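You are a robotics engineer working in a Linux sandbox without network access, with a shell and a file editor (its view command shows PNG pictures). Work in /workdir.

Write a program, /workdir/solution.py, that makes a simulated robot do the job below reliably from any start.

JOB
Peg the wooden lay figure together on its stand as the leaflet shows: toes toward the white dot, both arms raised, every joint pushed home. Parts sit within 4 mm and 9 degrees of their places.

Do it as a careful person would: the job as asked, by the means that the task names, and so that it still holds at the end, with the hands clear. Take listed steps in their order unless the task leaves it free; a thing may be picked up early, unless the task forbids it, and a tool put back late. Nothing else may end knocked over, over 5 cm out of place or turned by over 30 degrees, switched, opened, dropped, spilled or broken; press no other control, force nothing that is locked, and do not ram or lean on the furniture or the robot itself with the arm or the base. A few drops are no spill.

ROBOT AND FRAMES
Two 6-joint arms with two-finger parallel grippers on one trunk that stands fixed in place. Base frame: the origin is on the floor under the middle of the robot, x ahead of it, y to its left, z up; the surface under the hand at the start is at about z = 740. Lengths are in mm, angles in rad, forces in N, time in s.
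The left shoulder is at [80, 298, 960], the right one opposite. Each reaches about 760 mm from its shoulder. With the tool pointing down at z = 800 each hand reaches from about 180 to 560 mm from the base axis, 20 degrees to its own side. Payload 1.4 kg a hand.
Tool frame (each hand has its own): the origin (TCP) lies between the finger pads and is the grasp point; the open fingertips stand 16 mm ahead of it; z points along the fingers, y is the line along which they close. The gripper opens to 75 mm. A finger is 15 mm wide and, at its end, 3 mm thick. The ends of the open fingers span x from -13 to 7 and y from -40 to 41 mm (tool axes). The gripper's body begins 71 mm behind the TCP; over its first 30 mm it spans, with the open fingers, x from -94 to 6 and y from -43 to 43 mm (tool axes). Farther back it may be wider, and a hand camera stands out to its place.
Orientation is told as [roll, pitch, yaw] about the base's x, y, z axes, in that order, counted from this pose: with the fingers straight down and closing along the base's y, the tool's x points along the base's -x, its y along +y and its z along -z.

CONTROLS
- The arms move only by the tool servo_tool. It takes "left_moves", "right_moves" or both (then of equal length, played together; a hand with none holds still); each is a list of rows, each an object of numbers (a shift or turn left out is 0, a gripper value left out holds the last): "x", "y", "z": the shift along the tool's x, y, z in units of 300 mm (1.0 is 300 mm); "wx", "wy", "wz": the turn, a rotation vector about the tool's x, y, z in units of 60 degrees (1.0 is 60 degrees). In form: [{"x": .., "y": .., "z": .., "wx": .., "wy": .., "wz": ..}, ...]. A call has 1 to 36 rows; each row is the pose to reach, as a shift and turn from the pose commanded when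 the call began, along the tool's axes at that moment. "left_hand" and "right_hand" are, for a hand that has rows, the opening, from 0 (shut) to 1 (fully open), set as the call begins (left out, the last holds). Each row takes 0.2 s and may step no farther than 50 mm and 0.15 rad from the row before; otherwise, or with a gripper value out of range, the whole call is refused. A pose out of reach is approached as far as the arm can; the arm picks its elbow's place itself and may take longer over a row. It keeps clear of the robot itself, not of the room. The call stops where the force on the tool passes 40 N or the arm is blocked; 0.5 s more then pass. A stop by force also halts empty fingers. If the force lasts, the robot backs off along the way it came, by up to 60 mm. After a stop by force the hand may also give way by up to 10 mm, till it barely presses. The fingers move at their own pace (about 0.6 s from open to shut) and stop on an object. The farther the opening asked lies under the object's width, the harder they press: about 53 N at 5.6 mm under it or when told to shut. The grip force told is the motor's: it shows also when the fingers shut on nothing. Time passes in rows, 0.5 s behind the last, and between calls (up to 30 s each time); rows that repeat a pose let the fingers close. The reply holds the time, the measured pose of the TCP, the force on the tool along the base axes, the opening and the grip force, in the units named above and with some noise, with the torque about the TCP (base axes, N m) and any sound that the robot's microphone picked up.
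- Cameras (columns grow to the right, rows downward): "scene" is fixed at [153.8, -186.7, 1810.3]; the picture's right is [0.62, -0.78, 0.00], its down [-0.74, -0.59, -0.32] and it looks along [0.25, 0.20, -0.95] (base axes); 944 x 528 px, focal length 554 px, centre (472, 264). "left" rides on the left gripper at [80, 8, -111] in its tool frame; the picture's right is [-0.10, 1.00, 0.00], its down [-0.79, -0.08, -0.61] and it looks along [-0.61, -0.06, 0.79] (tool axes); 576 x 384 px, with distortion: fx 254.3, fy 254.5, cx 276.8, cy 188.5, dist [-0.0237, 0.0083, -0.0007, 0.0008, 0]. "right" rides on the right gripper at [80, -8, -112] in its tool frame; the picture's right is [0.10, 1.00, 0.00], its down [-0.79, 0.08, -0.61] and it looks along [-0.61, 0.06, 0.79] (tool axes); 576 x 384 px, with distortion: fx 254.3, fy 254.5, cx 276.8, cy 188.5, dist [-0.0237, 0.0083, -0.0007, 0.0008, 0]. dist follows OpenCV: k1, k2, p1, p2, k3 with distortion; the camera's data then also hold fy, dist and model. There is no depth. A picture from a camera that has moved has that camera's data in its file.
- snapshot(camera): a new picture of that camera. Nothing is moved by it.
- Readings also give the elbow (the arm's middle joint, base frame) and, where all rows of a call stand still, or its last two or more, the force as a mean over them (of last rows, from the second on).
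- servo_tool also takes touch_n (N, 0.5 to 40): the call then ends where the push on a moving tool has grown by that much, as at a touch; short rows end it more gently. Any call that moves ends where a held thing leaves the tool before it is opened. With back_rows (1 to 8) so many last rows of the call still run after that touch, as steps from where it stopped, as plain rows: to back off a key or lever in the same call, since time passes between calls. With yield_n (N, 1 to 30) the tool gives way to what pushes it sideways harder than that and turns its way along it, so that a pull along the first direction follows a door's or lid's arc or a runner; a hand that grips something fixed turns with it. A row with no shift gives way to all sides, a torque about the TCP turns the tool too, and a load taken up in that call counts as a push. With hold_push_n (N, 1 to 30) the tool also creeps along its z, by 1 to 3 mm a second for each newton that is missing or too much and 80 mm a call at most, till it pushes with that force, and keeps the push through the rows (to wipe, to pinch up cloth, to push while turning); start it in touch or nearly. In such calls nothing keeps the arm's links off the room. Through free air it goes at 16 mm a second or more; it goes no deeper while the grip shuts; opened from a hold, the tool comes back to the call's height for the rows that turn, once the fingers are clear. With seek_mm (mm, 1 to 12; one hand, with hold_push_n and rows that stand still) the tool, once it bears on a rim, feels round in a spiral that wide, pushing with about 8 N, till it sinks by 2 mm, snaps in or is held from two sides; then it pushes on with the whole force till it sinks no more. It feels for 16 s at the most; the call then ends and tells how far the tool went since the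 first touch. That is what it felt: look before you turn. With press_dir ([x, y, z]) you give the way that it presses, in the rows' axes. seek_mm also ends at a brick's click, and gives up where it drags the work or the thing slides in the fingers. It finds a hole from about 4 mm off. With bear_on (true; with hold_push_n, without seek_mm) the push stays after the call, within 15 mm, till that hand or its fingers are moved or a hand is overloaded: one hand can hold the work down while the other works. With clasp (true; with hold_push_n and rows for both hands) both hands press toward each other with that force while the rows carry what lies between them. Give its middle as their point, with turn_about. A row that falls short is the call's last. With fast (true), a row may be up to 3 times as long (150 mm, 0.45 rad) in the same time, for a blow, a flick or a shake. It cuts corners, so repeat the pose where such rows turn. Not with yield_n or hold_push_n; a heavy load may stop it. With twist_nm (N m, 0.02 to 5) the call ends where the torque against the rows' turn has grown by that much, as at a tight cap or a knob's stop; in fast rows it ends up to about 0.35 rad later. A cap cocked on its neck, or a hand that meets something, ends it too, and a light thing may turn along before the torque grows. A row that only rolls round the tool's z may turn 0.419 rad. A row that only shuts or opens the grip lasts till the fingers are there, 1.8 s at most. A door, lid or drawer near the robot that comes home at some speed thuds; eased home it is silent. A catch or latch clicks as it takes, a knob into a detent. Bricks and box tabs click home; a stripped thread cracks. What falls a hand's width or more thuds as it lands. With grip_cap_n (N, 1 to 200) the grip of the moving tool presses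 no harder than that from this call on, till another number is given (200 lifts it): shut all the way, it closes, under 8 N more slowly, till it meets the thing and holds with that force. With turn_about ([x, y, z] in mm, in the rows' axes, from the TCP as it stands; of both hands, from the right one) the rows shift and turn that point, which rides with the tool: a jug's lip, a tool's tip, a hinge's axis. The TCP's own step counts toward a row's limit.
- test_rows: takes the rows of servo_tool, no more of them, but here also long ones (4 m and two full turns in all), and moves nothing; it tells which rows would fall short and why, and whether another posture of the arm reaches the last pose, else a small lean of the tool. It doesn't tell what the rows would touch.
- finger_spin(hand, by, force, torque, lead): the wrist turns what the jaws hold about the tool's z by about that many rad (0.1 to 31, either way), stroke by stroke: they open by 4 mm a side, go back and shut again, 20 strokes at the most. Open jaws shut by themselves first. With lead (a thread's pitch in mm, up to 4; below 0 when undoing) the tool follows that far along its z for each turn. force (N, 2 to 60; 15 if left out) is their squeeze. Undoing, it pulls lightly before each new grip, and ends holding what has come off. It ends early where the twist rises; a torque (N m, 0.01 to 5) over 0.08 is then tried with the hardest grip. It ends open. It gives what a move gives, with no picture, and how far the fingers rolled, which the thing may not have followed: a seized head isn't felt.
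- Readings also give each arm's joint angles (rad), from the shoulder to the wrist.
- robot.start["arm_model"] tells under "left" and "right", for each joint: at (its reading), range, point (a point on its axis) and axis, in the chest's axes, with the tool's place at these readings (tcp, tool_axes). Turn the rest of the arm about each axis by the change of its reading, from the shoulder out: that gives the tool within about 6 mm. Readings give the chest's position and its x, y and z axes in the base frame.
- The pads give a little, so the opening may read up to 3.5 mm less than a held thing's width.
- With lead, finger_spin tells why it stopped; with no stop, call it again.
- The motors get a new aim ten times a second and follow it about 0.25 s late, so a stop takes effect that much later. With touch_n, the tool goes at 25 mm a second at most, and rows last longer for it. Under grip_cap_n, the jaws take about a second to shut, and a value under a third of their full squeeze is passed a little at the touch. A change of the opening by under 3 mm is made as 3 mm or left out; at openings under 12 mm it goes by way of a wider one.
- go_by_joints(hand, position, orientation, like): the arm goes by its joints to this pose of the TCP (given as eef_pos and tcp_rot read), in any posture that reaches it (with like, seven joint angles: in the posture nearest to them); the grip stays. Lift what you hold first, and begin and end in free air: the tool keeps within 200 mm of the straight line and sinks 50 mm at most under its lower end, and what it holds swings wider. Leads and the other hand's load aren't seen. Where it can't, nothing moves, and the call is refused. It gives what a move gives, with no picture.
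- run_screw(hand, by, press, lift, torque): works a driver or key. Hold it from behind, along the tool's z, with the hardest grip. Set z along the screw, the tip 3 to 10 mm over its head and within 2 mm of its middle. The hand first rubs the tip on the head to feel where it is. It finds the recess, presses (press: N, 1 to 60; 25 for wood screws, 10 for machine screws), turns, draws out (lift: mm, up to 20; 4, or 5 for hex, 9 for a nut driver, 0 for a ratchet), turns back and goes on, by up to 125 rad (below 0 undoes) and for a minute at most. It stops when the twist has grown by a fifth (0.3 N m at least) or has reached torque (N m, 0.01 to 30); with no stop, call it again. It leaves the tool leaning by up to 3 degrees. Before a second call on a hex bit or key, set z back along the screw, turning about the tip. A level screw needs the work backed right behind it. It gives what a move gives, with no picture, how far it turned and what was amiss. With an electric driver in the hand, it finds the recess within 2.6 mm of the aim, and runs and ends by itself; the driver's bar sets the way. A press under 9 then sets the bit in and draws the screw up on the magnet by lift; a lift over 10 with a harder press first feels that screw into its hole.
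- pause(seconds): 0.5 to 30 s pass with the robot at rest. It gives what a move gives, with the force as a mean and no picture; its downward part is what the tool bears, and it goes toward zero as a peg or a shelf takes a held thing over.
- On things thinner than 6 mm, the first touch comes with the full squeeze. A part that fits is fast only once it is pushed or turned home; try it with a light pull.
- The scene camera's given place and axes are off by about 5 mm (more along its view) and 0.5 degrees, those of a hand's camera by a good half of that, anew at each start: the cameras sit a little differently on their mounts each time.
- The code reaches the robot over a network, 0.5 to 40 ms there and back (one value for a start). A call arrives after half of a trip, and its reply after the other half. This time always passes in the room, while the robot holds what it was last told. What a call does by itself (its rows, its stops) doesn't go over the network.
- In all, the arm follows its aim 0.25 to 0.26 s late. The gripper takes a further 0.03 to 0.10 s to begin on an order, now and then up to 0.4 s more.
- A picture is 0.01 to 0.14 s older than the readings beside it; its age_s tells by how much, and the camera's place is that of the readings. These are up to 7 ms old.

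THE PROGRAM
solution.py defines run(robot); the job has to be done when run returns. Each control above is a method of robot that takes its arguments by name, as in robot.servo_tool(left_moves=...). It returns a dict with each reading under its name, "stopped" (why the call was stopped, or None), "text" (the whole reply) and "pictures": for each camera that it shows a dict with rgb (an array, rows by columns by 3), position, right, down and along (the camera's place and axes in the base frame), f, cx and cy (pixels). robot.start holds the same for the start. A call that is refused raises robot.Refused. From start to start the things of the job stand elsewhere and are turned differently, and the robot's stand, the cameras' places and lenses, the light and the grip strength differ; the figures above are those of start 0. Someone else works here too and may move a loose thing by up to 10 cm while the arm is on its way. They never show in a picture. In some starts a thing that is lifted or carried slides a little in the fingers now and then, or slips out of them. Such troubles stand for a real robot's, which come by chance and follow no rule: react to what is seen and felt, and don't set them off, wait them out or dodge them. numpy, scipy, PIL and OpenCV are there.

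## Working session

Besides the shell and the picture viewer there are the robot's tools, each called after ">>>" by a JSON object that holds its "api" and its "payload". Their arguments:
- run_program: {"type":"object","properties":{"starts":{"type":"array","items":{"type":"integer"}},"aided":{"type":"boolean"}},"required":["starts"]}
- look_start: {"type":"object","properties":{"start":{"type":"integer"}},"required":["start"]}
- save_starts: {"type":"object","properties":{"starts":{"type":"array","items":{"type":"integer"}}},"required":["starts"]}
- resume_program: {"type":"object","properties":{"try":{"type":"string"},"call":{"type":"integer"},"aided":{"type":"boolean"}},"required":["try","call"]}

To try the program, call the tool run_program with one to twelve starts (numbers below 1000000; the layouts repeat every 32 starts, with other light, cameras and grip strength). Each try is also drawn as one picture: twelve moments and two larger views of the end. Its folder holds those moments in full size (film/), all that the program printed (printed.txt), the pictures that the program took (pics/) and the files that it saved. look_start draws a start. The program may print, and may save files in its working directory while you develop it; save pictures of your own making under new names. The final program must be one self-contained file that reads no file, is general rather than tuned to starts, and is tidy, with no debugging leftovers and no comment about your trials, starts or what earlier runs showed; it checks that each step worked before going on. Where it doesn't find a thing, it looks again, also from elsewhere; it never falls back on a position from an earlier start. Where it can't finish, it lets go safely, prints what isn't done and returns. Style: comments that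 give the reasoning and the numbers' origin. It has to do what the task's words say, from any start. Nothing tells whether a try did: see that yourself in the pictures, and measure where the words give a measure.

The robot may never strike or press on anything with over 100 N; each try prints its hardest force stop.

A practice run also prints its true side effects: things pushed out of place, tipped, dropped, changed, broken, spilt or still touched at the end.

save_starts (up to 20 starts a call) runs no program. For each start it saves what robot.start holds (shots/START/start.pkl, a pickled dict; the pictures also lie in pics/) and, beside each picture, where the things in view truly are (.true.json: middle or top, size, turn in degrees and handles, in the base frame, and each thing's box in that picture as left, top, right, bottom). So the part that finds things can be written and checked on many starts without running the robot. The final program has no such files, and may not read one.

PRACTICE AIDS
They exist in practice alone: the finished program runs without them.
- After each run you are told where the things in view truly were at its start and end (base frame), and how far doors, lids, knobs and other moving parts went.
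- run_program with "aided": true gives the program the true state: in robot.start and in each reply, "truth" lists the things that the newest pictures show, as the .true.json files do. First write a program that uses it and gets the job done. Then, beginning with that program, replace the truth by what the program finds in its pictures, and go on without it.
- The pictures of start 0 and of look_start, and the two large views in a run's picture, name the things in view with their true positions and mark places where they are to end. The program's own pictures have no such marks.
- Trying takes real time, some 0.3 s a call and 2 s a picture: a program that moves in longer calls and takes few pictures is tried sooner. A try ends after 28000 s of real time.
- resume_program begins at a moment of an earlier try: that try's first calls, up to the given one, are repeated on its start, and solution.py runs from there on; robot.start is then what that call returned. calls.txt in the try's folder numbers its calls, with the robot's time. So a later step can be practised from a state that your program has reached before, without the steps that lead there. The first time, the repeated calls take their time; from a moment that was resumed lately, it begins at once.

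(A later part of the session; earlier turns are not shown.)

```bash
cd /workdir && cat src/s0_head.py src/s1_geom.py src/s2_view.py src/s3_calib.py
```

```text
"""Pegs the wooden lay figure together on its stand.

Lengths are in mm and angles in rad unless a name or comment says otherwise. All places are kept in
the board frame: its origin lies on the mat under the stand's rod, z is up, and the white dot lies
toward -x. The board carries 17 small pins, which serve as the calibration target for both arms.
"""
import collections
import contextlib
import copy
import functools
import itertools

import cv2
import numpy as np
from scipy.linalg import block_diag
from scipy.spatial import ConvexHull, cKDTree
from scipy.spatial.distance import cdist
from scipy.spatial.transform import Rotation

cv2.setNumThreads(1)
DEG = np.pi / 180
UP = np.array([0., 0., 1.])


class Trouble(Exception):
    """A step did not work; the message says what was seen or felt."""


class NoWay(Trouble):
    """No free way or posture was found; nothing has moved."""


class NotFound(Trouble):
    """A part shows nowhere on the table."""


class Slipped(Trouble):
    """A part has left the fingers."""


# ---------------------------------------------------------------------------------------------
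# Poses (4 x 4, also in stacks) and the arm's nominal kinematics
# ---------------------------------------------------------------------------------------------

def shift(x=0., y=0., z=0.):
    M = np.eye(4)
    M[:3, 3] = x, y, z
    return M


def turn(axis, angle):
    """A turn about x (0), y (1) or z (2); a stack of turns for an array of angles."""
    angle = np.asarray(angle, float)
    M = np.zeros(angle.shape + (4, 4))
    i, j = (axis + 1) % 3, (axis + 2) % 3
    M[..., 3, 3] = M[..., axis, axis] = 1
    M[..., i, i] = M[..., j, j] = np.cos(angle)
    M[..., j, i] = np.sin(angle)
    M[..., i, j] = -M[..., j, i]
    return M


def inv(M):
    N = np.zeros_like(M)
    N[..., :3, :3] = np.swapaxes(M[..., :3, :3], -1, -2)
    N[..., :3, 3] = -(N[..., :3, :3] @ M[..., :3, 3:])[..., 0]
    N[..., 3, 3] = 1
    return N


def motion(v):
    """The pose for a 6-vector of shift (mm) and rotation vector (degrees)."""
    v = np.asarray(v, float)
    M = np.zeros(v.shape[:-1] + (4, 4))
    M[..., :3, :3] = Rotation.from_rotvec(v[..., 3:] * DEG).as_matrix()
    M[..., :3, 3] = v[..., :3]
    M[..., 3, 3] = 1
    return M


def gap(A, B):
    """The 6-vector that leads from A to B in A's axes: B = A @ motion(gap(A, B))."""
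    D = inv(A) @ B
    return np.concatenate([D[..., :3, 3], Rotation.from_matrix(D[..., :3, :3]).as_rotvec() / DEG], -1)


def carry(M, points):
    """The points as seen from outside the frame M (or from outside each frame of a stack)."""
    return np.asarray(points, float) @ np.swapaxes(M[..., :3, :3], -1, -2) + (
        M[..., None, :3, 3] if M.ndim > 2 else M[:3, 3])


def placed(M, position):
    M = M.copy()
    M[..., :3, 3] = position
    return M


def norm(v):
    return np.linalg.norm(v, axis=-1)


def unit(v):
    return v / np.maximum(norm(v), 1e-9)[..., None]


def wrap(angle, period=2 * np.pi):
    return (angle + period / 2) % period - period / 2


def grid(*axes):
    return np.stack(np.meshgrid(*axes, indexing='ij'), -1).reshape(-1, len(axes))


def box_distance(points, low, high):
    outside = np.maximum(low - points, points - high)
    return norm(np.maximum(outside, 0)) + np.minimum(outside.max(-1), 0)


def skew(v):
    return np.cross(np.eye(3), v[..., None, :])


def tool_axes(heading, pitch, roll=0.):
    """The tool leaning by pitch from straight down toward heading, then rolled about the fingers."""
    return turn(2, heading) @ turn(1, np.pi - np.asarray(pitch)) @ turn(2, roll)


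# The chain of robot.start["arm_model"], turned back to zero readings: (axis, offset to the joint).
# Both arms are alike once the left one's first, fifth and sixth readings are negated.
CHAIN = ((2, (0, 0, 0)), (1, (20, 0, 0)), (1, (0, 0, 264)), (1, (-60, 0, 245)), (0, (0, 0, 74)), (2, (0, 0, 0)))
WRIST_TO_TCP = np.array([44, 0, 166.3])
JOINT_LOW = np.array([-2.5, -1.536, 0.035, -1.536, -1.536, -2.059])
JOINT_HIGH = np.array([2.5, 2.059, 3.054, 1.536, 1.536, 2.059])
STRAIGHT_ELBOW = np.arctan2(60, 245)
SIDE = {'left': 1, 'right': -1}


def link_frames(q):
    """The frames of the six joints and of the tool, from the arm's root."""
    frames, M = [], np.eye(4)
    for j, (axis, offset) in enumerate(CHAIN):
        M = M @ shift(*offset) @ turn(axis, q[..., j])
        frames.append(M)
    return frames + [M @ shift(*WRIST_TO_TCP)]


def forward(q):
    return link_frames(q)[-1]


def backward(M):
    """The elbow-up joints for a tool pose; out of reach the elbow comes out straight."""
    wrist = M[..., :3, 3] - M[..., :3, :3] @ WRIST_TO_TCP
    q1 = np.arctan2(wrist[..., 1], wrist[..., 0])
    R = turn(2, -q1) @ M
    q5 = -np.arcsin(np.clip(R[..., 1, 2], -1, 1))
    pitch = np.arctan2(R[..., 0, 2], R[..., 2, 2]) % (2 * np.pi)
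    R = turn(0, -q5) @ turn(1, -pitch) @ R
    out = np.hypot(wrist[..., 0], wrist[..., 1]) - 20 - 74 * np.sin(pitch)
    up = wrist[..., 2] - 74 * np.cos(pitch)
    upper, fore = 264, np.hypot(60, 245)
    bend = np.arccos(np.clip((out ** 2 + up ** 2 - upper ** 2 - fore ** 2) / (2 * upper * fore), -1, 1))
    q2 = np.arctan2(out, up) - np.arctan2(fore * np.sin(bend), upper + fore * np.cos(bend))
    q3 = bend + STRAIGHT_ELBOW
    return np.stack([q1, q2, q3, pitch - q2 - q3, q5, np.arctan2(R[..., 1, 0], R[..., 0, 0])], -1)


def slack(q):
    """How far (rad) the nearest joint is from its stop; a nearly straight elbow counts as a stop."""
    room = np.minimum(q - JOINT_LOW, JOINT_HIGH - q).min(-1)
    return np.minimum(room, (q[..., 2] - STRAIGHT_ELBOW - 0.2) / 2)


def jacobian(q, point=None):
    """Shift (mm) of a point of the tool and turn (rad) per rad of each joint, in the root's axes."""
    frames = link_frames(q)
    point = frames[-1][..., :3, 3] if point is None else point
    axes = [F[..., :3, axis] for F, (axis, _) in zip(frames, CHAIN)]
    return np.stack([np.concatenate([np.cross(a, point - F[..., :3, 3]), a], -1)
                     for a, F in zip(axes, frames)], -1)


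def weight_torque(q):
    """Roughly what each joint carries (N m); the calibration finds how far that bends it."""
    frames = link_frames(q)
    torque = np.zeros(q.shape)
    for last, centre, kg in ((1, (0, 0, 130), 1.2), (2, (-50, 0, 120), 1.), (4, (0, 0, 0), .7), (5, (0, 0, 90), .7)):
        point = (frames[last] @ np.r_[centre, 1.])[..., :3]
        for j in range(1, last + 1):
            lever = np.cross(point - frames[j][..., :3, 3], -UP)
            torque[..., j] += 0.00981 * kg * (lever * frames[j][..., :3, CHAIN[j][0]]).sum(-1)
    return torque


def nominal_mount(side):
    """The hand camera (right, down, along) in the tool frame, as the robot's data give it."""
    along = unit(np.array([-0.609, -0.0595 * side, 0.791]))
    right = unit(np.cross(along, UP))
    M = shift(80, 7.85 * side, -111)
    M[:3, :3] = np.c_[right, np.cross(along, right), along]
    return M


# ---------------------------------------------------------------------------------------------
# Pictures
# ---------------------------------------------------------------------------------------------

def sample(image, uv):
    """The image between its pixels, at an array (n, m, 2) of places."""
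    uv = uv.astype(np.float32)
    return cv2.remap(image, uv[..., 0], uv[..., 1], cv2.INTER_LINEAR, borderMode=cv2.BORDER_REPLICATE)


class View:
    """One picture with its lens, the camera's pose in the board frame and that pose's covariance."""

    def __init__(self, picture):
        self.rgb = np.asarray(picture['rgb'])
        self.size = np.array(self.rgb.shape[1::-1])
        self.focal = np.array([picture['f'], picture.get('fy', picture['f'])], float)
        self.centre = np.array([picture['cx'], picture['cy']], float)
        self.dist = np.array(picture.get('dist', np.zeros(5)), float)
        left, _, right = np.linalg.svd(np.c_[picture['right'], picture['down'], picture['along']])
        self.told = shift(*picture['position'])
        self.told[:3, :3] = left @ right
        self.pose, self.cov = self.told, np.eye(6)
        self.hand = self.reading = self.evidence = None
        self.own_jaws, self.other_jaws = [], []
        self.cache = {}

    def local(self, points, pose=None):
        pose = self.pose if pose is None else pose
        return (np.asarray(points, float) - pose[:3, 3]) @ pose[:3, :3]

    def pixels(self, local):
        flat = local[..., :2] / np.maximum(local[..., 2:], 1.)
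        x, y = flat[..., 0], flat[..., 1]
        k1, k2, p1, p2, _ = self.dist
        r2 = np.minimum(x * x + y * y, 3.)
        gain = 1 + k1 * r2 + k2 * r2 * r2
        bent = np.stack([x * gain + 2 * p1 * x * y + p2 * (r2 + 2 * x * x),
                         y * gain + 2 * p2 * x * y + p1 * (r2 + 2 * y * y)], -1)
        return bent * self.focal + self.centre

    def project(self, points, pose=None):
        return self.pixels(self.local(points, pose))

    def inside(self, uv, border=0):
        return ((uv >= border) & (uv <= self.size - 1 - border)).all(-1)

    def shows(self, point, radius=0.):
        """Whether a ball reaches into the picture; below zero, whether a point lies that far inside."""
        local = self.local(point)
        return local[2] > 40 and self.inside(self.pixels(local), -radius * self.focal[0] / local[2])

    def rays(self, uv):
        K = np.array([[self.focal[0], 0, self.centre[0]], [0, self.focal[1], self.centre[1]], [0, 0, 1]])
        flat = cv2.undistortPoints(np.asarray(uv, float).reshape(-1, 1, 2), K, self.dist).reshape(-1, 2)
        return np.c_[flat, np.ones(len(flat))] @ self.pose[:3, :3].T

    def on_level(self, uv, z):
        """Where the pixels' rays meet the height z; very far away where they don't."""
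        rays, eye = self.rays(uv), self.pose[:3, 3]
        return eye + rays * ((z - eye[2]) / np.minimum(rays[:, 2], -1e-3))[:, None]

    def flow(self, local):
        """Pixels (n, 2, 3) by which points move per mm along the camera's axes."""
        J = np.zeros((len(local), 2, 3))
        J[:, 0, 0], J[:, 1, 1] = self.focal
        J[:, :, 2] = -self.focal * local[:, :2] / local[:, 2:]
        return J / local[:, 2, None, None]

    def own_flow(self, local):
        """Pixels (n, 2, 6) by which points move per mm and degree of the camera's own motion."""
        J = self.flow(local)
        return np.concatenate([-J, J @ skew(local) * DEG], -1)

    @property
    def screens(self):
        """The grippers that hide things; the camera's own one moves with it."""
        return [Body(jaws.shape, self.pose @ jaws.pose) for jaws in self.own_jaws] + self.other_jaws

    @property
    def smooth(self):
        if 'smooth' not in self.cache:
            self.cache['smooth'] = cv2.GaussianBlur(self.rgb.astype(np.float32), (0, 0), 0.7)
        return self.cache['smooth']

    @property
    def warmth(self):
        """Red over blue: about 0.2 on wood, 0 on grey and white, -0.1 on the mat."""
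        return warmth(self.smooth)


def warmth(rgb):
    return (rgb[..., 0] - rgb[..., 2]) / (rgb.sum(-1) + 15)


# ---------------------------------------------------------------------------------------------
# Calibration: where each hand and its camera truly are
# ---------------------------------------------------------------------------------------------

# The board as measured in pictures: a 760 x 320 mat, 11 mm thick, with its pins' middles 3.3 mm up.
MAT_LOW, MAT_HIGH, TABLE_Z = np.array([-220., -380.]), np.array([100., 380.]), -11.
PINS = np.array([(x, y, 3.3) for x, ys in ((45, (300,)), (50, (210, 140, -140, -210, -280)),
                                           (-50, (290, 140, -140, -230)), (-145, (140, -140)),
                                           (-155, (290, 220, 45, -50, -250))) for y in ys])

# The edges of the left hand's open fingers in its tool frame (the right hand mirrors them), each
# run with the finger on the same side. They are the mean of many camera mountings.
FINGER_EDGES = [np.array(edge) for edge in (
    [(6, -57.8, -42.7), (6, -55.5, -37.1), (6, -52.9, -31.0), (6, -50.1, -24.4), (6, -47.1, -17.1),
     (6, -44.1, -8.6), (6, -42.2, 2.3), (6, -39.9, 14.6)],
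    [(3.1, -37.5, 16.5), (-7.2, -37.5, 14.8), (-13.8, -37.5, 7.5), (-19.9, -37.5, -0.2),
     (-25.3, -37.5, -8.2), (-30.5, -37.5, -15.9), (-35.4, -37.5, -23.3), (-40.1, -37.5, -30.5)],
    [(-30.6, 37.5, -21.8), (-26.4, 37.5, -14.8), (-22.2, 37.5, -7.4), (-17.7, 37.5, 0.2),
     (-12.0, 37.5, 7.0), (-6.0, 37.5, 13.8), (3.9, 37.5, 14.4)],
    [(6, 40.2, 14.8), (6, 43.1, -0.4), (6, 45.6, -13.0), (6, 49.5, -22.3), (6, 52.9, -30.5),
     (6, 56.0, -37.8), (6, 58.7, -44.3), (6, 60.5, -50.8), (6, 60.7, -57.3)])]


def peak_offset(strength, offsets):
    """Where along each row the strength peaks, by a parabola through the top three, and how high."""
    k = np.clip(strength.argmax(1), 1, len(offsets) - 2)
    a, b, c = (strength[np.arange(len(k)), k + i] for i in (-1, 0, 1))
    step = np.clip(0.5 * (a - c) / np.minimum(a - 2 * b + c, -1e-9), -1, 1)
    return offsets[k] + step * (offsets[1] - offsets[0]), b


def fit_mount(view, side):
    """How far (6-vector in the tool frame) the camera sits off its mount, from the open fingers."""
    points = np.concatenate(FINGER_EDGES) * [1, side, 1]
    ahead = points + 0.01 * np.concatenate([np.gradient(e, axis=0) for e in FINGER_EDGES]) * [1, side, 1]
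    grey = view.smooth.mean(2)

    def edges(x):
        camera = motion(x) @ nominal_mount(side)
        uv = view.project(points, camera)
        along = unit(view.project(ahead, camera) - uv)
        flow = np.stack([view.project(points, motion(x + d) @ nominal_mount(side)) - uv for d in np.eye(6)], -1)
        return uv, side * np.c_[along[:, 1], -along[:, 0]], flow

    uv, normal, flow = edges(np.zeros(6))
    shifts = grid(*[np.arange(-10, 10.1)] * 3)
    moved = uv + np.einsum('nij,gj->gni', flow[..., :3], shifts)
    out, on = sample(grey, moved + 2 * normal), sample(grey, moved - 2 * normal)
    contrast = np.clip((out - on) / (out + on + 10), -.3, .3).mean(1) - 2e-4 * (shifts ** 2).sum(1)
    x = np.r_[shifts[contrast.argmax()], 0, 0, 0]
    prior = 1 / np.array([3, 3, 3, .3, .3, .3]) ** 2
    offsets = np.arange(-3, 3.01, .5)
    for _ in range(5):
        uv, normal, flow = edges(x)
        profile = sample(grey, uv[:, None] + offsets[:, None] * normal[:, None])
        miss, strength = peak_offset(profile[:, 2:] - profile[:, :-2], offsets[1:-1])
        weight = (strength > 5) / (0.3 ** 2 + miss ** 2)
        J = np.einsum('ni,nij->nj', normal, flow)
        x = x + np.linalg.solve(J.T * weight @ J + np.diag(prior), J.T @ (weight * miss) - prior * x)
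    return x if np.mean((strength > 5) & (abs(miss) < .6)) > .6 else None


def pin_blobs(view):
    """The middles of small warm spots with nothing but mat around them. A near pin is warmer than the mat by
    0.25, a far and blurred one by 0.04; a picture's grain makes up to 0.005."""
    warm = view.warmth
    around = cv2.medianBlur(np.clip(warm * 400 + 128, 0, 255).astype(np.uint8), 31)
    rise = warm - (around.astype(np.float32) - 128) / 400
    level = np.clip(0.4 * cv2.dilate(rise, np.ones((9, 9))), 0.018, 0.055)
    boxes, middles = cv2.connectedComponentsWithStats((rise > level).astype(np.uint8))[2:]
    depths = view.local(view.on_level(middles, PINS[0, 2]))[:, 2]
    found = []
    for (x, y, w, h, area), depth in zip(boxes[1:], depths[1:]):
        width = np.sqrt(4 * area / np.pi) * depth / view.focal[0]
        if area < 4 or not 4 < width < 13 or max(w, h) > 2.2 * min(w, h) or \
                not view.inside(np.array([(x, y), (x + w, y + h)]), 3).all():
            continue
        box = np.s_[y - 3:y + h + 3, x - 3:x + w + 3]
        rim = np.ones((h + 6, w + 6), bool)
        rim[1:-1, 1:-1] = False
        light = view.smooth[box].sum(2)[rim]
        top = rise[box].max()
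        if top < 0.04 or np.percentile(warm[box][rim], 90) > warm[box].max() - min(0.7 * top, 0.1) or \
                np.median(warm[box][rim]) > 0.02 or light.min() < 0.35 * np.median(light):
            continue
        weight = np.clip(rise[box] / top - 0.25, 0, 0.5)
        rows, columns = np.mgrid[box]
        found.append(np.array([(weight * columns).sum(), (weight * rows).sum()]) / weight.sum())
    return np.array(found).reshape(-1, 2)


def pose_from_points(view, points, uv, start, noise):
    """The camera pose that fits known points and the view's own pose, with the points' evidence.

    Evidence is (pose, H, b): a step d from that pose costs d'Hd - 2b'd."""
    pose, prior = start, np.linalg.inv(view.cov)
    for _ in range(6):
        local = view.local(points, pose)
        miss = uv - view.pixels(local)
        weight = np.repeat(1 / (noise ** 2 + 0.25 * (miss ** 2).sum(1)), 2)
        J = view.own_flow(local).reshape(-1, 6)
        H, b = J.T * weight @ J, J.T @ (weight * miss.ravel())
        evidence = (pose, H, b)
        pose = pose @ motion(np.linalg.solve(H + prior, b + prior @ gap(pose, view.pose)))
    return pose, evidence


def match_pins(view, least):
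    """The pins' evidence on the camera's pose, or None where fewer than least of them agree."""
    blobs = pin_blobs(view)
    if len(blobs) < least:
        return None
    seen = view.on_level(blobs, PINS[0, 2]) @ [1, 1j, 0]
    pins = PINS @ [1, 1j, 0]
    # Each pair of spots, taken for each pair of pins, gives a turn, a scale and a shift on the mat.
    i, j = np.triu_indices(len(seen), 1)
    k, m = np.nonzero(1 - np.eye(len(pins)))
    factor = (pins[k] - pins[m]) / (seen[i] - seen[j])[:, None]
    a, b = np.nonzero((abs(np.log(abs(factor))) < 0.2) & (abs(np.angle(factor)) < 0.5))
    mapped = (seen - seen[i[a], None]) * factor[a, b, None] + pins[k[b], None]
    reach = 10 + 4 * np.sqrt(np.trace(view.cov[:3, :3])) + 25 * np.sqrt(np.trace(view.cov[3:, 3:]))
    mapped = np.concatenate([seen[None], mapped[np.median(abs(mapped - seen), 1) < reach]])
    distance = abs(mapped[..., None] - pins)
    votes = np.exp(-(distance.min(2) / 10) ** 2).sum(1)
    best, most, tried = None, least - 1, set()
    for guess in np.argsort(-votes)[:40]:
        which, close = distance[guess].argmin(1), distance[guess].min(1) < 14
        key = tuple(np.where(close, which, -1))
        if key in tried or len(tried) > 5:
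            continue
        tried.add(key)
        pose = view.pose
        for tolerance in (5, 2.5, 1.2):
            if close.sum() < least:
                break
            pose, evidence = pose_from_points(view, PINS[which[close]], blobs[close], pose, 0.25)
            miss, which = cKDTree(view.project(PINS, pose)).query(blobs)
            close = miss < tolerance
        else:
            step = gap(view.pose, pose)
            if close.sum() > most and step @ np.linalg.solve(view.cov, step) < 60:
                best, most = evidence, close.sum()
    return best


class Calibration:
    """Turns an arm's readings into true poses in the board frame, fitted to all its pictures so far.

    The 28 numbers (mm and degrees): the root's pose, an offset for each joint, the sag of four
    joints per N m, the play of each joint, and a last correction at the tool. A reading is the six
    motor angles and, for each joint, the side (-1 to 1) of its play that the motor leans on."""

    # The board may stand anywhere before the robot; the rest follows the robot's description.
    MEAN = np.r_[np.zeros(12), 0, 0, .5, .5, .15, .02, .02, .05, .12, .12, np.zeros(6)]
    SPREAD = np.r_[150, 150, 6, .7, .7, 12, 1, 2, 2, 2.5, 2.5, 2.5, .12, .15, .7, .7,
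                   .08, .04, .04, .06, .08, .08, 1.5, 1.5, 1.5, .3, .3, .3]
    # What no model explains from one picture to the next, per joint in degrees.
    SCATTER = np.array([.12, .05, .05, .08, .13, .13])

    def __init__(self, side):
        self.side = side
        self.first_root = shift(60 - 520, 300 * side - 50, 960 - 751)
        self.x, self.cov = self.MEAN.copy(), np.diag(self.SPREAD ** 2)
        self.mount = nominal_mount(side)
        self.mount_fits, self.evidence = [], []

    @property
    def play(self):
        return np.maximum(self.x[16:22], 0.02) * DEG

    @property
    def root(self):
        return self.first_root @ motion(self.x[:6])

    def bend(self, q, x=None):
        """True joint angles less the motors', play aside."""
        x = self.x if x is None else x
        return (x[6:12] + np.r_[0, x[12:16], 0] * weight_torque(q)) * DEG

    def joints(self, reading, x=None):
        x = self.x if x is None else x
        q, lean = reading[..., :6], reading[..., 6:]
        return q + self.bend(q, x) - x[16:22] * DEG * lean

    def tool(self, joints, x=None):
        x = self.x if x is None else x
        return self.first_root @ motion(x[:6]) @ forward(joints) @ motion(x[22:])

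    def solve(self, tool):
        """The true joint angles that put the tool there."""
        return backward(inv(self.root) @ tool @ inv(motion(self.x[22:])))

    def cameras(self, readings):
        """The camera poses, their change with the 28 numbers, and their scatter."""
        joints = self.joints(readings)
        poses = self.tool(joints) @ self.mount
        slopes = [gap(poses, self.tool(self.joints(readings, x), x) @ self.mount)
                  for x in self.x + 0.01 * np.eye(len(self.x))]
        wobble = np.stack([gap(poses, self.tool(joints + d) @ self.mount) for d in np.diag(self.SCATTER * DEG)], -1)
        scatter = wobble @ np.swapaxes(wobble, -1, -2) + np.diag(np.r_[[.2] * 3, [.03] * 3] ** 2)
        return poses, np.stack(slopes, -1) / 0.01, scatter

    def place(self, view):
        poses, slopes, scatter = self.cameras(view.reading[None])
        view.pose, view.cov = poses[0], slopes[0] @ self.cov @ slopes[0].T + scatter[0]

    def learn_mount(self, view):
        fit = fit_mount(view, self.side)
        if fit is not None:
            self.mount_fits.append(fit)
            self.mount = motion(np.median(self.mount_fits, 0)) @ nominal_mount(self.side)

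    def learn(self, reading, evidence):
        self.evidence.append((reading,) + evidence)
        readings, poses, H, b = map(np.array, zip(*self.evidence))
        prior = 1 / self.SPREAD ** 2
        for _ in range(6):
            model, J, scatter = self.cameras(readings)
            soften = np.linalg.inv(np.eye(6) + H @ scatter)
            weight = soften @ H
            pull = (soften @ (b[..., None] - H @ gap(poses, model)[..., None]))[..., 0]
            # A picture that the rest contradict counts less; the newest one has not been fitted yet.
            surprise = np.einsum('ni,nij,nj->n', pull, np.linalg.pinv(weight, 1e-7, hermitian=True), pull)
            trust = 1 / (1 + surprise / max(15, np.median(surprise)))
            if len(trust) < 6:
                trust[:] = 1
            information = np.einsum('n,nik,nij,njl->kl', trust, J, weight, J, optimize=True) + np.diag(prior)
            step = np.linalg.solve(information, np.einsum('n,nik,ni->k', trust, J, pull) - prior * (self.x - self.MEAN))
            self.x = self.x + step
            if abs(step).max() < 0.05:
                break
        self.cov = np.linalg.inv(information)


def apply_evidence(view, evidence):
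    """Moves the view to the pose that its evidence and its present pose agree on."""
    pose, H, b = evidence
    prior = np.linalg.inv(view.cov)
    view.cov = np.linalg.inv(H + prior)
    view.pose = pose @ motion(view.cov @ (b + prior @ gap(pose, view.pose)))
```

```bash
cd /workdir && cat src/s8_bench.py
```

```text
# ---------------------------------------------------------------------------------------------
# The bench: what stands where, and getting the arms and their cameras about among it
# ---------------------------------------------------------------------------------------------

# What the survey looks at with the left hand (the right one mirrors it): the place on the mat, the
# distance, and the turn from the arm's own direction and the dip of the line of sight in degrees.
SURVEY = (((-125, 300), 300, 0, 80), ((-125, 260), 300, 45, 58), ((35, 300), 310, 30, 60),
          ((135, 280), 310, -17, 55), ((105, 120), 310, 30, 50), ((-25, 100), 300, -30, 62),
          ((-135, 80), 300, -17, 82), ((-95, 170), 290, -45, 48), ((5, 220), 330, 0, 36))
# The pegs sit loosely, so a part on the figure may be found this far (mm, degrees) from its last place.
WOBBLE = np.array([.8, .8, .4, 1, 1, 1.5])
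# The same for a loose part that is seen again, and for a part as the fingers close on a grip or pinch it.
AT_REST, IN_GRIP, PINCHED = np.array([(2, 2, 1, 2, 2, 4), (1.5, 1.5, 1.5, 4, 4, 5), (3, 3, 2, 7, 7, 14)])
PIN_BALLS = np.c_[PINS, np.full(len(PINS), 4.)]
# While a part is not accounted for, anything up to a thigh's height may stand anywhere.
ANYWHERE = np.c_[grid(np.arange(-260, 260, 80), np.arange(-440, 441, 80), [0]), np.full(84, 90.)]


def sight(hand, target, distance, heading, dip, below=19 * DEG):
    """Tool poses whose camera sees the target below the fingers, where they hide nothing."""
    heading, dip, distance = np.broadcast_arrays(heading, dip, distance)
    tools = tool_axes(heading, 52.3 * DEG - dip + below)
    way = np.stack([np.cos(heading) * np.cos(dip), np.sin(heading) * np.cos(dip), -np.sin(dip)], -1)
    return placed(tools, target - distance[..., None] * way - tools[..., :3, :3] @ hand.cal.mount[:3, 3])


def moved(before, after):
    """Whether two sightings of a part differ by more than their errors."""
    change = gap(before, after)
    return norm(change[:3]) > 6 or norm(change[3:]) > 12


def heading_to(hand, point):
    out = point - hand.cal.root[:3, 3]
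    return np.arctan2(out[1], out[0])


class Bench:
    def __init__(self, robot):
        self.robot = robot
        self.hands = left, right = [Hand(robot, name) for name in SIDE]
        left.other, right.other = right, left
        self.stand = Body(STAND, turn(2, -np.pi / 2), (2, 2, .2, .2, .2, 5))
        # The stand's pose as first found, without the tilt that noise gives it.
        self.plumb = self.stand.pose
        self.loose, self.seated, self.yielding = [], {}, False
        self.leaflet = leaflet_box(LEAFLET, 15, 110)
        # Where parts were last seen that have since been moved or dropped.
        self.last_seen = []
        # Once a part has fallen, it may lie on the stand or lean on something.
        self.spilt = False
        # How many parts the last search has failed to find; the work goes on till one of them is due.
        self.unfound = 0

    @property
    def figure(self):
        return [self.stand] + list(self.seated.values())

    @property
    def missing(self):
        """The shapes of the parts that are neither loose in a known place, nor held, nor seated."""
        known = self.loose + list(self.seated.values()) + [hand.held for hand in self.hands if hand.held]
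        return list((collections.Counter(step[0] for step in STEPS) -
                     collections.Counter(body.shape for body in known)).elements())

    def space(self, hand, without=(), alone=False):
        """The room for one arm; alone leaves out the other arm, which can be sent away."""
        balls = [body.balls for body in self.figure + self.loose if body not in without] + [PIN_BALLS]
        if len(self.missing) > self.unfound and hand.held is None:
            balls.append(ANYWHERE)
        if not alone:
            balls.append(hand.other.bulk() + [0, 0, 0, 12])
        return Space(hand, np.concatenate(balls), self.leaflet)

    def look(self, hand, picture=None, learn=True):
        """A picture, placed by the arm's calibration and the pins in it, from which the calibration
        learns. Without learn it is placed by how far the arm has moved since the last one."""
        view, cal, other = hand.look(picture), hand.cal, hand.other
        if hand.width > 74 and len(cal.mount_fits) < 7:
            cal.learn_mount(view)
            cal.place(view)
        view.evidence = match_pins(view, 6 if len(cal.evidence) < 2 else 4) if learn else None
        if view.evidence:
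            cal.learn(view.reading, view.evidence)
            cal.place(view)
            apply_evidence(view, view.evidence)
        if learn:
            hand.adopt(view)
        view.pose = hand.pose @ cal.mount
        view.own_jaws = [Body(jaw_shape(round(hand.width), False), inv(cal.mount))]
        view.other_jaws = [Body(jaw_shape(round(other.width), True), other.pose)]
        cover(view, [])
        return view

    def make_room(self, hand, tools):
        """Sends the other arm away if it stands where this one is about to work."""
        other = hand.other
        near = Space(hand, other.bulk(), self.leaflet)
        if other.held is None and near.clearance(hand.cal.solve(np.array(tools)), 75, walls=False).min() < 30:
            self.park(other)

    def travel(self, hand, joints, opening=None):
        """Takes the arm through free air to a posture. The other arm yields if it is in the way."""
        if hand.astray:
            hand.anchor()
        other, width = hand.other, max(hand.width, opening or 0)
        ways = (Space.route, 16), (Space.route, 16), (Space.route, 10), (Space.wander, 9), (Space.route, 5)
        for k, (method, margin) in enumerate(ways[:1] * bool(hand.held) + ways):
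            # If it can be done, a part is carried over the mat all the way, so that it can't fall to the floor.
            space = self.space(hand)
            space.fenced = k == 0 and bool(hand.held)
            path = method(space, hand.joints, joints, width, hand.load, margin)
            if path is not None:
                hand.drift, space.fenced = np.eye(4), False
                return hand.follow(space.paced(path, width, hand.load), opening)
            if other.held is None and not self.yielding:
                self.yielding = True
                with contextlib.suppress(Trouble):
                    self.park(other)
                self.yielding = False
        raise NoWay(f'the {hand.name} arm finds no free way')

    def parking(self, hand):
        return hand.cal.solve(hand.from_base @ placed(tool_axes(0.35 * hand.side, 0.2), (255, 390 * hand.side, 1000)))

    def park(self, hand):
        if abs(hand.joints - self.parking(hand)).max() > 0.1:
            self.travel(hand, self.parking(hand))

    def find_board(self, hand):
        """Looks from high up, going by the robot's own frame, until two pictures have shown the pins."""
        views = [self.look(hand, self.robot.start['pictures'][hand.name])]
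        for place, heading, pitch in (((330, 230, 1010), -.1, .2), ((380, 150, 1020), -.3, .3),
                                      ((300, 330, 1000), .1, .2), ((270, 130, 1000), -.4, 0),
                                      ((400, 260, 1010), 0, .1), ((260, 240, 990), -.2, 0)):
            if len(hand.cal.evidence) >= 2:
                break
            tool = placed(tool_axes(heading * hand.side, pitch), np.array(place) * [1, hand.side, 1])
            with contextlib.suppress(Trouble):
                hand.follow(subdivide([hand.joints, backward(inv(hand.base) @ tool)], 38, 0.11)[1:])
            views.append(self.look(hand))
        if len(hand.cal.evidence) < 2:
            raise Trouble(f'the {hand.name} camera does not find the board')
        with contextlib.suppress(Trouble):
            hand.follow(subdivide([hand.joints, self.parking(hand)], 38, 0.11)[1:])
        return views

    def survey(self, hand, sense=1):
        """Pictures of one half of the table from many sides; with sense -1, from other sides."""
        views = []
        with contextlib.suppress(Trouble):
            self.park(hand.other)
        for place, distance, swing, dip in SURVEY:
            target = np.array([place[0], place[1] * hand.side, 0.])
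            share, change = grid([1, .7, .4, 0], [0, 8, -8, 16, -16]).T
            heading = heading_to(hand, target) + share * swing * sense * hand.side * DEG
            joints = hand.cal.solve(sight(hand, target, distance, heading, (dip + change) * DEG))
            fine = (slack(joints) > 0.06) & (self.space(hand).clearance(joints, 75) > 15)
            if fine.any():
                with contextlib.suppress(Trouble):
                    self.travel(hand, joints[fine.argmax()], 75)
                    views.append(self.look(hand))
        return views

    def inspect(self, point, count, distances=(220, 260, 300, 360), dips=(30, 42, 55, 68, 80)):
        """Pictures of one place, each from as near as may be and from a new side."""
        options, views = [], []
        for hand in self.hands:
            swing, dip, distance = grid(np.arange(-75, 76, 15), dips, distances).T
            tools = sight(hand, point, distance, heading_to(hand, point) + swing * DEG, dip * DEG)
            joints, space = hand.cal.solve(tools), self.space(hand, alone=True)
            fine = slack(joints) > 0.08
            fine[fine] = space.clearance(joints[fine], 75) > 16
            things = np.concatenate([body.balls for body in self.figure + self.loose])
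            things = things[norm(things[:, :3] - point) > 60]
            for q, tool in zip(joints[fine], tools[fine]):
                eye = (tool @ hand.cal.mount)[:3, 3]
                if (cdist(np.linspace(point, eye, 25), things[:, :3]) > things[:, 3] + 6).all():
                    options.append((hand, q, tool, unit(eye - point), norm(eye - point)))

        def worth(option):
            hand, joints, _, side, distance = option
            novelty = min([norm(side - unit(view.pose[:3, 3] - point)) for view in views] + [0.9])
            return novelty / distance / (1 + 0.1 * norm(joints - hand.joints))

        for _ in range(count + 3):
            if options and len(views) < count:
                hand, joints, tool, *_ = options.pop(np.argmax([worth(option) for option in options]))
                with contextlib.suppress(Trouble):
                    self.make_room(hand, [tool])
                    self.travel(hand, joints, 75)
                    views.append(self.look(hand))
        return views

    def open_spots(self, views):
        """The likely spots, without those on the leaflet and on the stand's blocks, which look like parts."""
        spots, (frame, low, high) = likely_spots(views), self.leaflet
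        out = norm(spots[:, :2])
        free = (out > STAND_TIERS[1][0] + 2) | (out < 56) & self.spilt
        return spots[free & (box_distance(carry(frame, spots + 15 * UP), low, high) > 4)]

    def recount(self, views):
        """Strikes off the loose parts that the pictures no longer show where they were."""
        for part in list(self.loose):
            seen = Body(part.shape, part.pose, AT_REST)
            near = nearest_views(views, part.centre, 4)
            if len(near) > 1:
                refit(seen, near, [body for body in self.figure + self.loose if body is not part])
                if seen.points > 50 and (not seen.there or moved(part.pose, seen.pose)):
                    self.loose.remove(part)
                    self.last_seen.append(part.centre)

    def take_stock(self, views):
        """Finds missing parts in the pictures. Most stand upright and are plain to see; what may be
        one of the others is looked at again from new sides before it counts."""
        if len(views) < 2:
            return
        self.recount(views)
        spots = self.open_spots(views)
        self.loose += find_parts(self.missing, views, self.figure + self.loose, spots, False, 0.72)[0]
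        if not self.missing:
            return
        looked = []
        for guess in find_parts(self.missing, views, self.figure + self.loose, spots, True, 1)[1]:
            if guess.shape in self.missing and guess.support > 0.42 and len(looked) < 8 and \
                    all(norm(guess.centre - place) > 25 for place in looked):
                looked.append(guess.centre)
                close = self.inspect(guess.centre, 3)
                around = guess.centre + grid(*[np.arange(-15, 16, 3)] * 2, [0])
                around[:, 2] = ground(around)
                close += nearest_views(views, guess.centre, 2)
                best = find_parts(self.missing, close, self.figure + self.loose, around, True, 1)[1][:1]
                self.loose += [body for body in best if body.support > 0.58]

    def search(self):
        """Looks for missing parts: first around where they were last seen, then over the whole table.
        The last round begins from nothing, in case one part has been taken for another."""
        self.unfound = 0
        while self.missing and self.last_seen:
            place = self.last_seen.pop()
            self.take_stock(self.inspect(np.r_[place[:2], 10], 4, (300, 340, 400), (32, 45, 60, 75)))
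        for sense in (1, -1):
            if self.missing:
                views = [view for hand in self.hands for view in self.survey(hand, sense)]
                if sense < 0:
                    self.loose = []
                self.take_stock(views)
        self.last_seen, self.unfound = [], len(self.missing)
        if self.missing:
            raise NotFound('not to be found: ' + ', '.join(shape.name for shape in self.missing))

    def get_bearings(self):
        """Calibrates both arms on the board and finds the leaflet, the stand and the parts."""
        views = [view for hand in self.hands for view in self.find_board(hand)]
        views += [view for hand in self.hands for view in self.survey(hand)]
        for view in views:
            view.hand.cal.place(view)
            if view.evidence:
                apply_evidence(view, view.evidence)
        self.leaflet = leaflet_box(find_leaflet(views))
        dot = find_dot(views)
        if dot is None:
            dot = find_dot(self.inspect(20 * UP, 4, (280, 320), (45, 60)))
        if dot is None:
            raise Trouble('the white dot does not show')
        self.stand.pose = turn(2, dot + np.pi / 2)
        fit([self.stand], views)
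        self.stand.spread = np.array([.5, .5, .2, .2, .2, 1])
        self.plumb = placed(turn(2, gap(np.eye(4), self.stand.pose)[5] * DEG), self.stand.pose[:3, 3] * [1, 1, 0])
        self.take_stock(views)
```

```bash
cd /workdir && cat src/s9_job.py
```

```text
# ---------------------------------------------------------------------------------------------
# Handling parts: taking, passing, putting down and pegging on
# ---------------------------------------------------------------------------------------------

# How far (mm, degrees) a held part may be from where it is expected: after a long way, after a short one.
ARRIVED, NUDGED = np.array([2, 2, 2, 2.5, 2.5, 3]), np.array([1.5, 1.5, 1.5, 1, 1, 2])
# A socket that is askew on its peg by over a degree or two locks on it. These tilts try every way.
ROCKING = [turn(2, angle) @ turn(1, 3 * DEG) @ turn(2, -angle) for angle in np.arange(6) * 60 * DEG]
# Friction at a shoulder tips the loose torso, which makes for more friction, unless the arm is tipped
# the same way first: elbow down for going on, elbow up for coming off.
DROOP = turn(1, 3 * DEG)


def entry(step):
    """How far above its seat a part meets the rod or its peg."""
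    return {PELVIS: 18., FOOT: 10., ARM: 13.}.get(STEPS[step][0], 12.)


class Handling(Bench):
    def __init__(self, robot):
        super().__init__(robot)
        # How often each step's part has been let go on the figure, and whether that has to be looked over.
        self.tries, self.in_doubt = collections.Counter(), False

    def base(self, step):
        """What a step's part goes on; None if that isn't seated yet."""
        return self.stand if STEPS[step][1] is None else self.seated.get(STEPS[step][1])

    def home(self, step):
        """A part's place in a figure without twist. What the torso bears goes by where that stands."""
        _, below, place, angle = STEPS[step]
        base = self.plumb if below is None else self.home(below)
        if below in self.seated and STEPS[below][0] is TORSO:
            base = placed(base, self.seated[below].pose[:3, 3])
        return base @ shift(*place) @ turn(2, angle)

    def slot(self, step):
        """The same on the peg as it stands, which the play of the joints below lets stray by some mm."""
        base = self.base(step)
        return placed(self.home(step), carry(base.pose, STEPS[step][2])) if base else self.home(step)

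    def mouth(self, step):
        """Where a part goes onto its peg: a shoulder's square peg is turned with the torso, which has play."""
        below = STEPS[step][1]
        twisted = gap(self.home(below), self.base(step).pose)[5] if STEPS[step][0] is ARM else 0
        return self.slot(step) @ turn(2, (twisted - np.clip(twisted, -2, 2)) * DEG)

    def sight_part(self, hand, part, learn):
        """Finds a part anew in one picture, and with it the hand's own place."""
        view, part.spread = self.look(hand, learn=learn), AT_REST
        refit(part, [view], self.loose + self.figure, keep_views=True)
        hand.adopt(view)

    def measure_hold(self, hand, spread=IN_GRIP):
        """Finds the part in the fingers with the hand's own camera."""
        view, part = self.look(hand), hand.held
        view.cov = np.eye(6) * 1e-6
        part.pose, part.spread = hand.pose @ hand.hold, spread
        refit(part, [view], self.figure)
        hand.note_hold()

    def observe(self, part, spread, arrived=(), earlier=()):
        """Fits a part and the figure near it to a picture from each hand; some have only just arrived."""
        views = {hand: self.look(hand, learn=hand in arrived) for hand in self.hands}
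        for view in views.values():
            view.cov = view.cov + np.diag([.5, .5, .5, .1, .1, .1]) ** 2
        holder = next((hand for hand in self.hands if hand.held is part), None)
        if holder:
            part.pose = holder.pose @ holder.hold
        part.spread = np.array(spread, float)
        near = [body for body in self.figure
                if body is not part and norm(body.centre - part.centre) < body.shape.radius + 130]
        rest = self.loose + [body for body in self.figure if body not in near + [part]]
        pictures = [*views.values(), *earlier]
        for hand, view in views.items():
            step = shift(*sidestep(view, near, [part] + near + rest))
            view.pose, part.pose = step @ view.pose, step @ part.pose if hand is holder else part.pose
        if holder:
            # How far the holder stands off along its own line of sight shows from the side.
            way = unit(part.centre - views[holder].pose[:3, 3])
            step = shift(*-way * (way @ sidestep(views[holder.other], [part], [part] + near + rest)))
            views[holder].pose, part.pose = step @ views[holder].pose, step @ part.pose
        fit([part] + near, pictures, rest, (8, 5, 3.5, 2.5, 1.5, 1.5) if arrived else (5, 3, 1.5, 1.5), keep_views=True)
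        if holder and part.support < 0.65:
            # It may have slid in the fingers.
            part.spread = 1.5 * IN_GRIP
            refit(part, pictures, near + rest)
        for hand, view in views.items():
            hand.adopt(view)
        if holder:
            holder.note_hold()
        return views

    def drawn_back(self, hand, tool, distance):
        """The way to a part and from it: along the fingers while the other hand holds it, else slanting up."""
        return tool @ shift(z=-distance) if hand.other.held else backed(tool, distance)

    def wedge(self, hand, part, tool):
        """Jams the open fingers' front edges on the torso where it tapers by under 20 degrees. They are
        sent only a little way, so that they can't shoot it off if they slip."""
        for _ in range(3):
            hand.move(placed(tool, carry(part.pose, 29 * UP)) @ shift(8, 0, -14), 2)
            hand.set_opening(68.5, 6)
            if not hand.empty:
                return
            hand.set_opening(75)
            hand.move(tool, 4)
            self.sight_part(hand, part, False)

    def grip(self, hand, part, leg):
        hand.move(self.drawn_back(hand, part.pose @ leg.grasp, 12))
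        self.sight_part(hand, part, False)
        if part.support < 0.3 and part.points > 30 and not hand.other.held:
            self.let_go(hand, leg.opening)
            raise Trouble(f'the {part.shape.name} is no longer there')
        for _ in range(2):
            if norm(gap(hand.pose, part.pose @ leg.grasp)[:3]) > 1.5:
                hand.move(part.pose @ leg.grasp, 6)
        if on_taper(part.shape, leg.width):
            self.wedge(hand, part, part.pose @ leg.grasp)
        else:
            hand.set_opening(0, 15 if leg.rough else 200)
        # The pads give by up to 3.5 mm. A peg that reads its full 6 mm is square, and caught by its corners.
        if hand.empty or not (leg.rough or -4.5 < hand.width - leg.width < min(4.5, 0.2 * (leg.width - 6))):
            closed = hand.width
            self.let_go(hand, leg.opening)
            raise Trouble(f'the fingers closed to {closed} mm on the {part.shape.name}, not to {leg.width:.0f}')
        hand.held, hand.rough = part, leg.rough
        hand.note_hold()

    def let_go(self, hand, opening=None):
        hand.held = None
        hand.set_opening(min(opening or hand.width + 1.5 + NARROW, 75))
        hand.move(self.drawn_back(hand, hand.pose, BACK), 10, 0.3)

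    def pick(self, part, leg):
        """Takes a part, unless a last look from close by shows that it has been moved."""
        hand, before = leg.hand, part.pose
        tool = hand.aim = part.pose @ leg.grasp
        self.make_room(hand, [tool, backed(tool, BACK), shift(z=LIFT) @ tool])
        self.travel(hand, hand.cal.solve(backed(tool, BACK)), leg.opening)
        self.sight_part(hand, part, True)
        if part.there and moved(before, part.pose):
            return False
        self.loose.remove(part)
        self.last_seen = [part.centre]
        if not part.there:
            hand.failed.append(tool)
            return False
        self.grip(hand, part, leg)
        if part.shape is ARM and norm(part.pose[:2, 3]) < 45 and part.pose[2, 3] > 200:
            hand.slide(part.pose @ inv(DROOP) @ inv(hand.hold))
        hand.move(shift(z=LIFT) @ hand.pose, 4 if leg.rough else 9, 0.5)
        self.measure_hold(hand, PINCHED if leg.rough else IN_GRIP)
        return True

    def put_down(self, hand, pose):
        part = hand.held
        tool = hand.aim = pose @ inv(hand.hold)
        self.make_room(hand, [tool, backed(tool, BACK), shift(z=LIFT) @ tool])
        self.travel(hand, hand.cal.solve(shift(z=LIFT) @ tool))
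        self.measure_hold(hand)
        hand.move(shift(z=6) @ pose @ inv(hand.hold))
        hand.slide(pose @ inv(hand.hold))
        part.pose = pose
        self.last_seen = [part.centre]
        self.let_go(hand)
        self.sight_part(hand, part, False)
        if part.there and any(abs(rest[2, :3] - pose[2, :3]).max() < 0.01 for rest in part.shape.rests):
            self.loose.append(part)

    def lay_aside(self, hand):
        """Lets a part go 3 mm above a free spot, as near to a resting tilt as the fingers can hold it."""
        shape, space, pitches = hand.held.shape, self.space(hand, alone=True), np.arange(0, 1.01, .1)
        points = np.r_[jaw_points(hand.width), carry(hand.hold, shape.corners)]
        tilts = np.arccos((tool_axes(0, pitches) @ hand.hold)[:, 2, 2])
        misfit = np.min([abs(tilts - np.arccos(rest[2, 2])) for rest in shape.rests[:2]], 0)
        for pitch, spot in itertools.product(pitches[np.argsort(misfit)], free_spots(space.balls, shape.radius)):
            tool = shift(*spot) @ tool_axes(heading_to(hand, np.r_[spot, 0]), pitch)
            tools = np.array([shift(z=z - carry(tool, points)[:, 2].min()) @ tool for z in (3, LIFT)])
            joints = hand.cal.solve(tools)
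            if slack(joints).min() > 0.08 and space.clearance(joints, hand.width + NARROW, hand.load).min() > 1:
                with contextlib.suppress(NoWay):
                    self.make_room(hand, tools)
                    self.travel(hand, joints[1])
                    hand.move(tools[0], 5)
                    self.last_seen = [tools[0, :3, 3]]
                    return self.let_go(hand)
        raise Trouble(f'the {shape.name} can be put down nowhere')

    def hand_over(self, leg):
        giver, taker, part = leg.hand, leg.relay.hand, leg.hand.held
        taker.aim = leg.relay.pose @ leg.relay.grasp
        self.make_room(giver, [leg.pose @ inv(giver.hold)])
        self.travel(giver, giver.cal.solve(leg.pose @ inv(giver.hold)))
        self.travel(taker, taker.cal.solve(leg.pose @ leg.relay.grasp @ shift(z=-BACK)), leg.relay.opening)
        self.observe(part, 1.5 * ARRIVED, self.hands)
        taker.move(part.pose @ leg.relay.grasp @ shift(z=-28))
        self.observe(part, NUDGED)
        if part.support < THERE:
            taker.move(taker.pose @ shift(z=28 - BACK))
            raise Trouble(f'the {part.shape.name} does not show in the {giver.name} hand')
        self.grip(taker, part, leg.relay)
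        self.let_go(giver)
        self.measure_hold(taker)

    def telling(self, view, part, joint):
        """How much a picture tells about a joint: it takes outline points on both sides of it."""
        near = [body for body in self.figure if norm(body.centre - joint) < body.shape.radius + 30]
        everything = [part] + self.figure + self.loose
        seen = [carry(body.pose, visible_outline(view, body, everything)[0]) for body in [part] + near]
        above, *below = [(norm(points - joint) < 45).sum() for points in seen]
        return 1 / (1 / (above + .1) + 1 / (sum(below) + .1))

    def post(self, hand, tools, joint, eye):
        """A posture from which the other hand's camera sees a joint across the line of sight from eye."""
        watcher, part = hand.other, Body(hand.held.shape, tools[0] @ hand.hold)
        space = self.space(watcher, alone=True)
        space.balls = np.concatenate([space.balls] + [hand.bulk(q) + [0, 0, 0, 5] for q in hand.cal.solve(tools)])
        swing, dip, distance = grid(np.arange(-70, 71, 10), (-10, 0, 10, 20, 30, 42, 54), (190, 225, 265, 310, 360)).T
        heading = heading_to(watcher, joint) + swing * DEG
        poses = sight(watcher, joint, distance, heading, dip * DEG, 15 * DEG)
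        joints = watcher.cal.solve(poses)
        known = unit((joint - eye)[:2])
        across = abs(np.cos(heading) * known[1] - np.sin(heading) * known[0])
        merits = (across + .1) * np.cos(dip * DEG) / distance / (1 + 0.1 * norm(joints - watcher.joints))
        order = np.argsort(-merits)
        order = order[slack(joints[order]) > 0.08]
        order = order[space.clearance(joints[order], 75) > 16][:30]
        if not len(order):
            raise NoWay(f'the {watcher.name} camera finds no place to watch from')
        view = copy.copy(watcher.lens)
        view.own_jaws = [Body(jaw_shape(75, False), inv(watcher.cal.mount))]
        view.other_jaws = [Body(jaw_shape(round(hand.width), True), tools[0])]

        def worth(k):
            view.pose = poses[k] @ watcher.cal.mount
            return merits[k] * np.sqrt(self.telling(view, part, joint))

        return joints[max(order, key=worth)]

    def seat(self, hand, step, pose):
        """Lowers the held part onto its peg. Both cameras guide it, since the socket only catches
        the peg within about 1.5 mm and the loose figure gives way to a part that has missed."""
        part, watcher, top = hand.held, hand.other, entry(step)
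        twist, joint = turn(2, gap(self.slot(step), pose)[5] * DEG), self.slot(step)[:3, 3] + top * UP

        def tool(z, slot=None):
            return (self.mouth(step) if slot is None else slot) @ shift(z=z) @ twist @ inv(hand.hold)

        def error():
            return gap(self.mouth(step), part.pose @ inv(twist))

        def seen():
            """A part that misses its peg tips the figure, and then the fit loses one of the two."""
            return part.support > THERE and self.base(step).support > 0.9 * THERE

        def line_up(second_look):
            """Hovers over the peg, and tells whether the pictures have come to show the part in line with it."""
            for k in range(5):
                hand.creep(shift(*short) @ tool(top + 5), way)
                views = self.observe(part, NUDGED)
                # One camera alone can't tell how far the peg is; then it looks from two places.
                if not seen() or k == 0 and (second_look or self.telling(views[hand], part, joint) < 8):
                    with contextlib.suppress(NoWay):
                        self.travel(watcher, self.post(hand, tools, joint, views[watcher].pose[:3, 3]), 75)
                        self.observe(part, ARRIVED, [watcher], [views[watcher]])
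                if not seen() and k > 1:
                    raise Trouble(f'the {part.shape.name} and its peg do not both show')
                miss, leeway = error(), 1 + 0.2 * max(k - 2, 0)
                if seen() and norm(miss[:2] - short @ self.home(step)[:3, :2]) < leeway and \
                        norm(miss[3:5]) < 1.5 * leeway and (abs(miss[5]) < 2.5 * leeway or part.shape.period < np.pi):
                    return True
            return False

        def thread(slot):
            """Goes 5 mm down the peg, and tells whether the part has come along."""
            resting, lean = [body.pose for body in self.figure], short
            for _ in range(3 if rigid else 1):
                hand.slide(shift(*lean) @ tool(top - 5, slot))
                self.observe(part, NUDGED)
                miss = error()
                if miss[2] < top - 2.7:
                    break
                off = slot[:3, :2] @ miss[:2]
                lean = lean - off * min(1.3, 3 / norm(off))
            for body, rest in zip(self.figure, resting):
                body.pose = rest
            return seen() and miss[2] < top - 2.7

        def push_home(slot):
            """Goes all the way down, and tells whether the part is there. The square pegs' play adds up
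            to 6 mm at the hands, so each part of an arm also swings that arm into line."""
            goal, droop, locked = slot, DROOP if part.shape is ARM else np.eye(4), False
            for _ in range(4):
                for tilt in ROCKING * locked:
                    with contextlib.suppress(NoWay):
                        hand.slide(tool(0, goal @ droop @ tilt), 5)
                hand.slide(tool(0, goal @ droop))
                self.observe(part, NUDGED)
                locked = bool(error()[2] > 2.5)
                if part.shape in (ARM, FOREARM, HAND) and not locked:
                    goal = placed(self.home(step), np.r_[self.home(step)[:2, 3], slot[2, 3]])
                down, stray = seen() and not locked, gap(goal, part.pose @ inv(twist))
                if down and norm(stray[:2]) < 1.3 and (abs(stray[5]) < 1.5 or part.shape.period < np.pi):
                    break
            return down

        # Legs and arms come in from the outside, away from the rod and the head.
        aside = shift(*10 * unit(joint[:2]) * (10 < norm(joint[:2]) < 50))
        tools = np.array([tool(top + 5), tool(0), aside @ tool(top + 14), backed(tool(0), BACK)])
        hand.aim = tools[1]
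        post = self.post(hand, tools, joint, (tools[0] @ hand.cal.mount)[:3, 3])
        self.make_room(hand, tools)
        self.travel(hand, hand.cal.solve(tools[2]))
        self.travel(watcher, post, 75)
        self.observe(part, ARRIVED, self.hands)
        # Each joint comes up to its place the way that it will go on down the peg, or else the way that it leans.
        above, down = hand.cal.solve(tools[:2])
        way = np.where(SIDEWAYS, np.where(hand.reading[6:] < 0, -1, 1), np.sign(down - above))
        rigid, short = STEPS[step][1] is None, np.zeros(3)
        if rigid:
            # A part that is held up slips outward, and it jams on the near side of the chamfer. So it aims short.
            short[:2] = -hand.skid(joint) * min(0.9, 0.8 / norm(hand.skid(joint)))
        elif part.shape in (ARM, FOREARM, HAND):
            # Here it is the peg that gives way, since the lightest touch leans the figure outward.
            short[:2] = 0.6 * unit(joint[:2])
        for attempt in range(6):
            if line_up(attempt in (2, 4)):
                slot = self.mouth(step)
                # Pulled off a peg that it sticks on, a part would lift the figure along; let go, it can drop home.
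                if thread(slot) and (push_home(slot) or not rigid):
                    break
                hand.slide(tool(top + 7, slot), 4)
        else:
            raise Trouble(f'the {part.shape.name} does not find its peg')
        part.pose, self.seated[step] = self.slot(step), part
        self.tries[step] += 1
        self.in_doubt |= len(self.seated) == len(STEPS)
        self.let_go(hand)
        self.observe(part, (1, 1, 2, 1.5, 1.5, 3))
        if not self.is_home(step):
            raise Trouble(f'the {part.shape.name} does not show in its place')

    def is_home(self, step):
        """Whether a part, as last fitted, sits well inside the 4 mm and 9 degrees that are allowed."""
        part = self.seated[step]
        miss, part.spread = gap(self.slot(step), part.pose), WOBBLE
        if part.shape.period < np.pi:
            # Its own turn tells nothing, or too little; what goes on top follows the figure's.
            part.pose, part.spread, miss[5] = part.pose @ turn(2, -miss[5] * DEG), WOBBLE * [1, 1, 1, 1, 1, .01], 0
        # A hand also tells whether its arm is swung out of line. Setting that right again and again gains nothing.
        swung = part.shape is HAND and norm(gap(self.home(step), part.pose)[:2]) > 2.1 + 0.5 * self.tries[step]
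        return part.support > THERE and norm(miss[:3]) < 2.7 and norm(miss[3:]) < 7 and not swung
```

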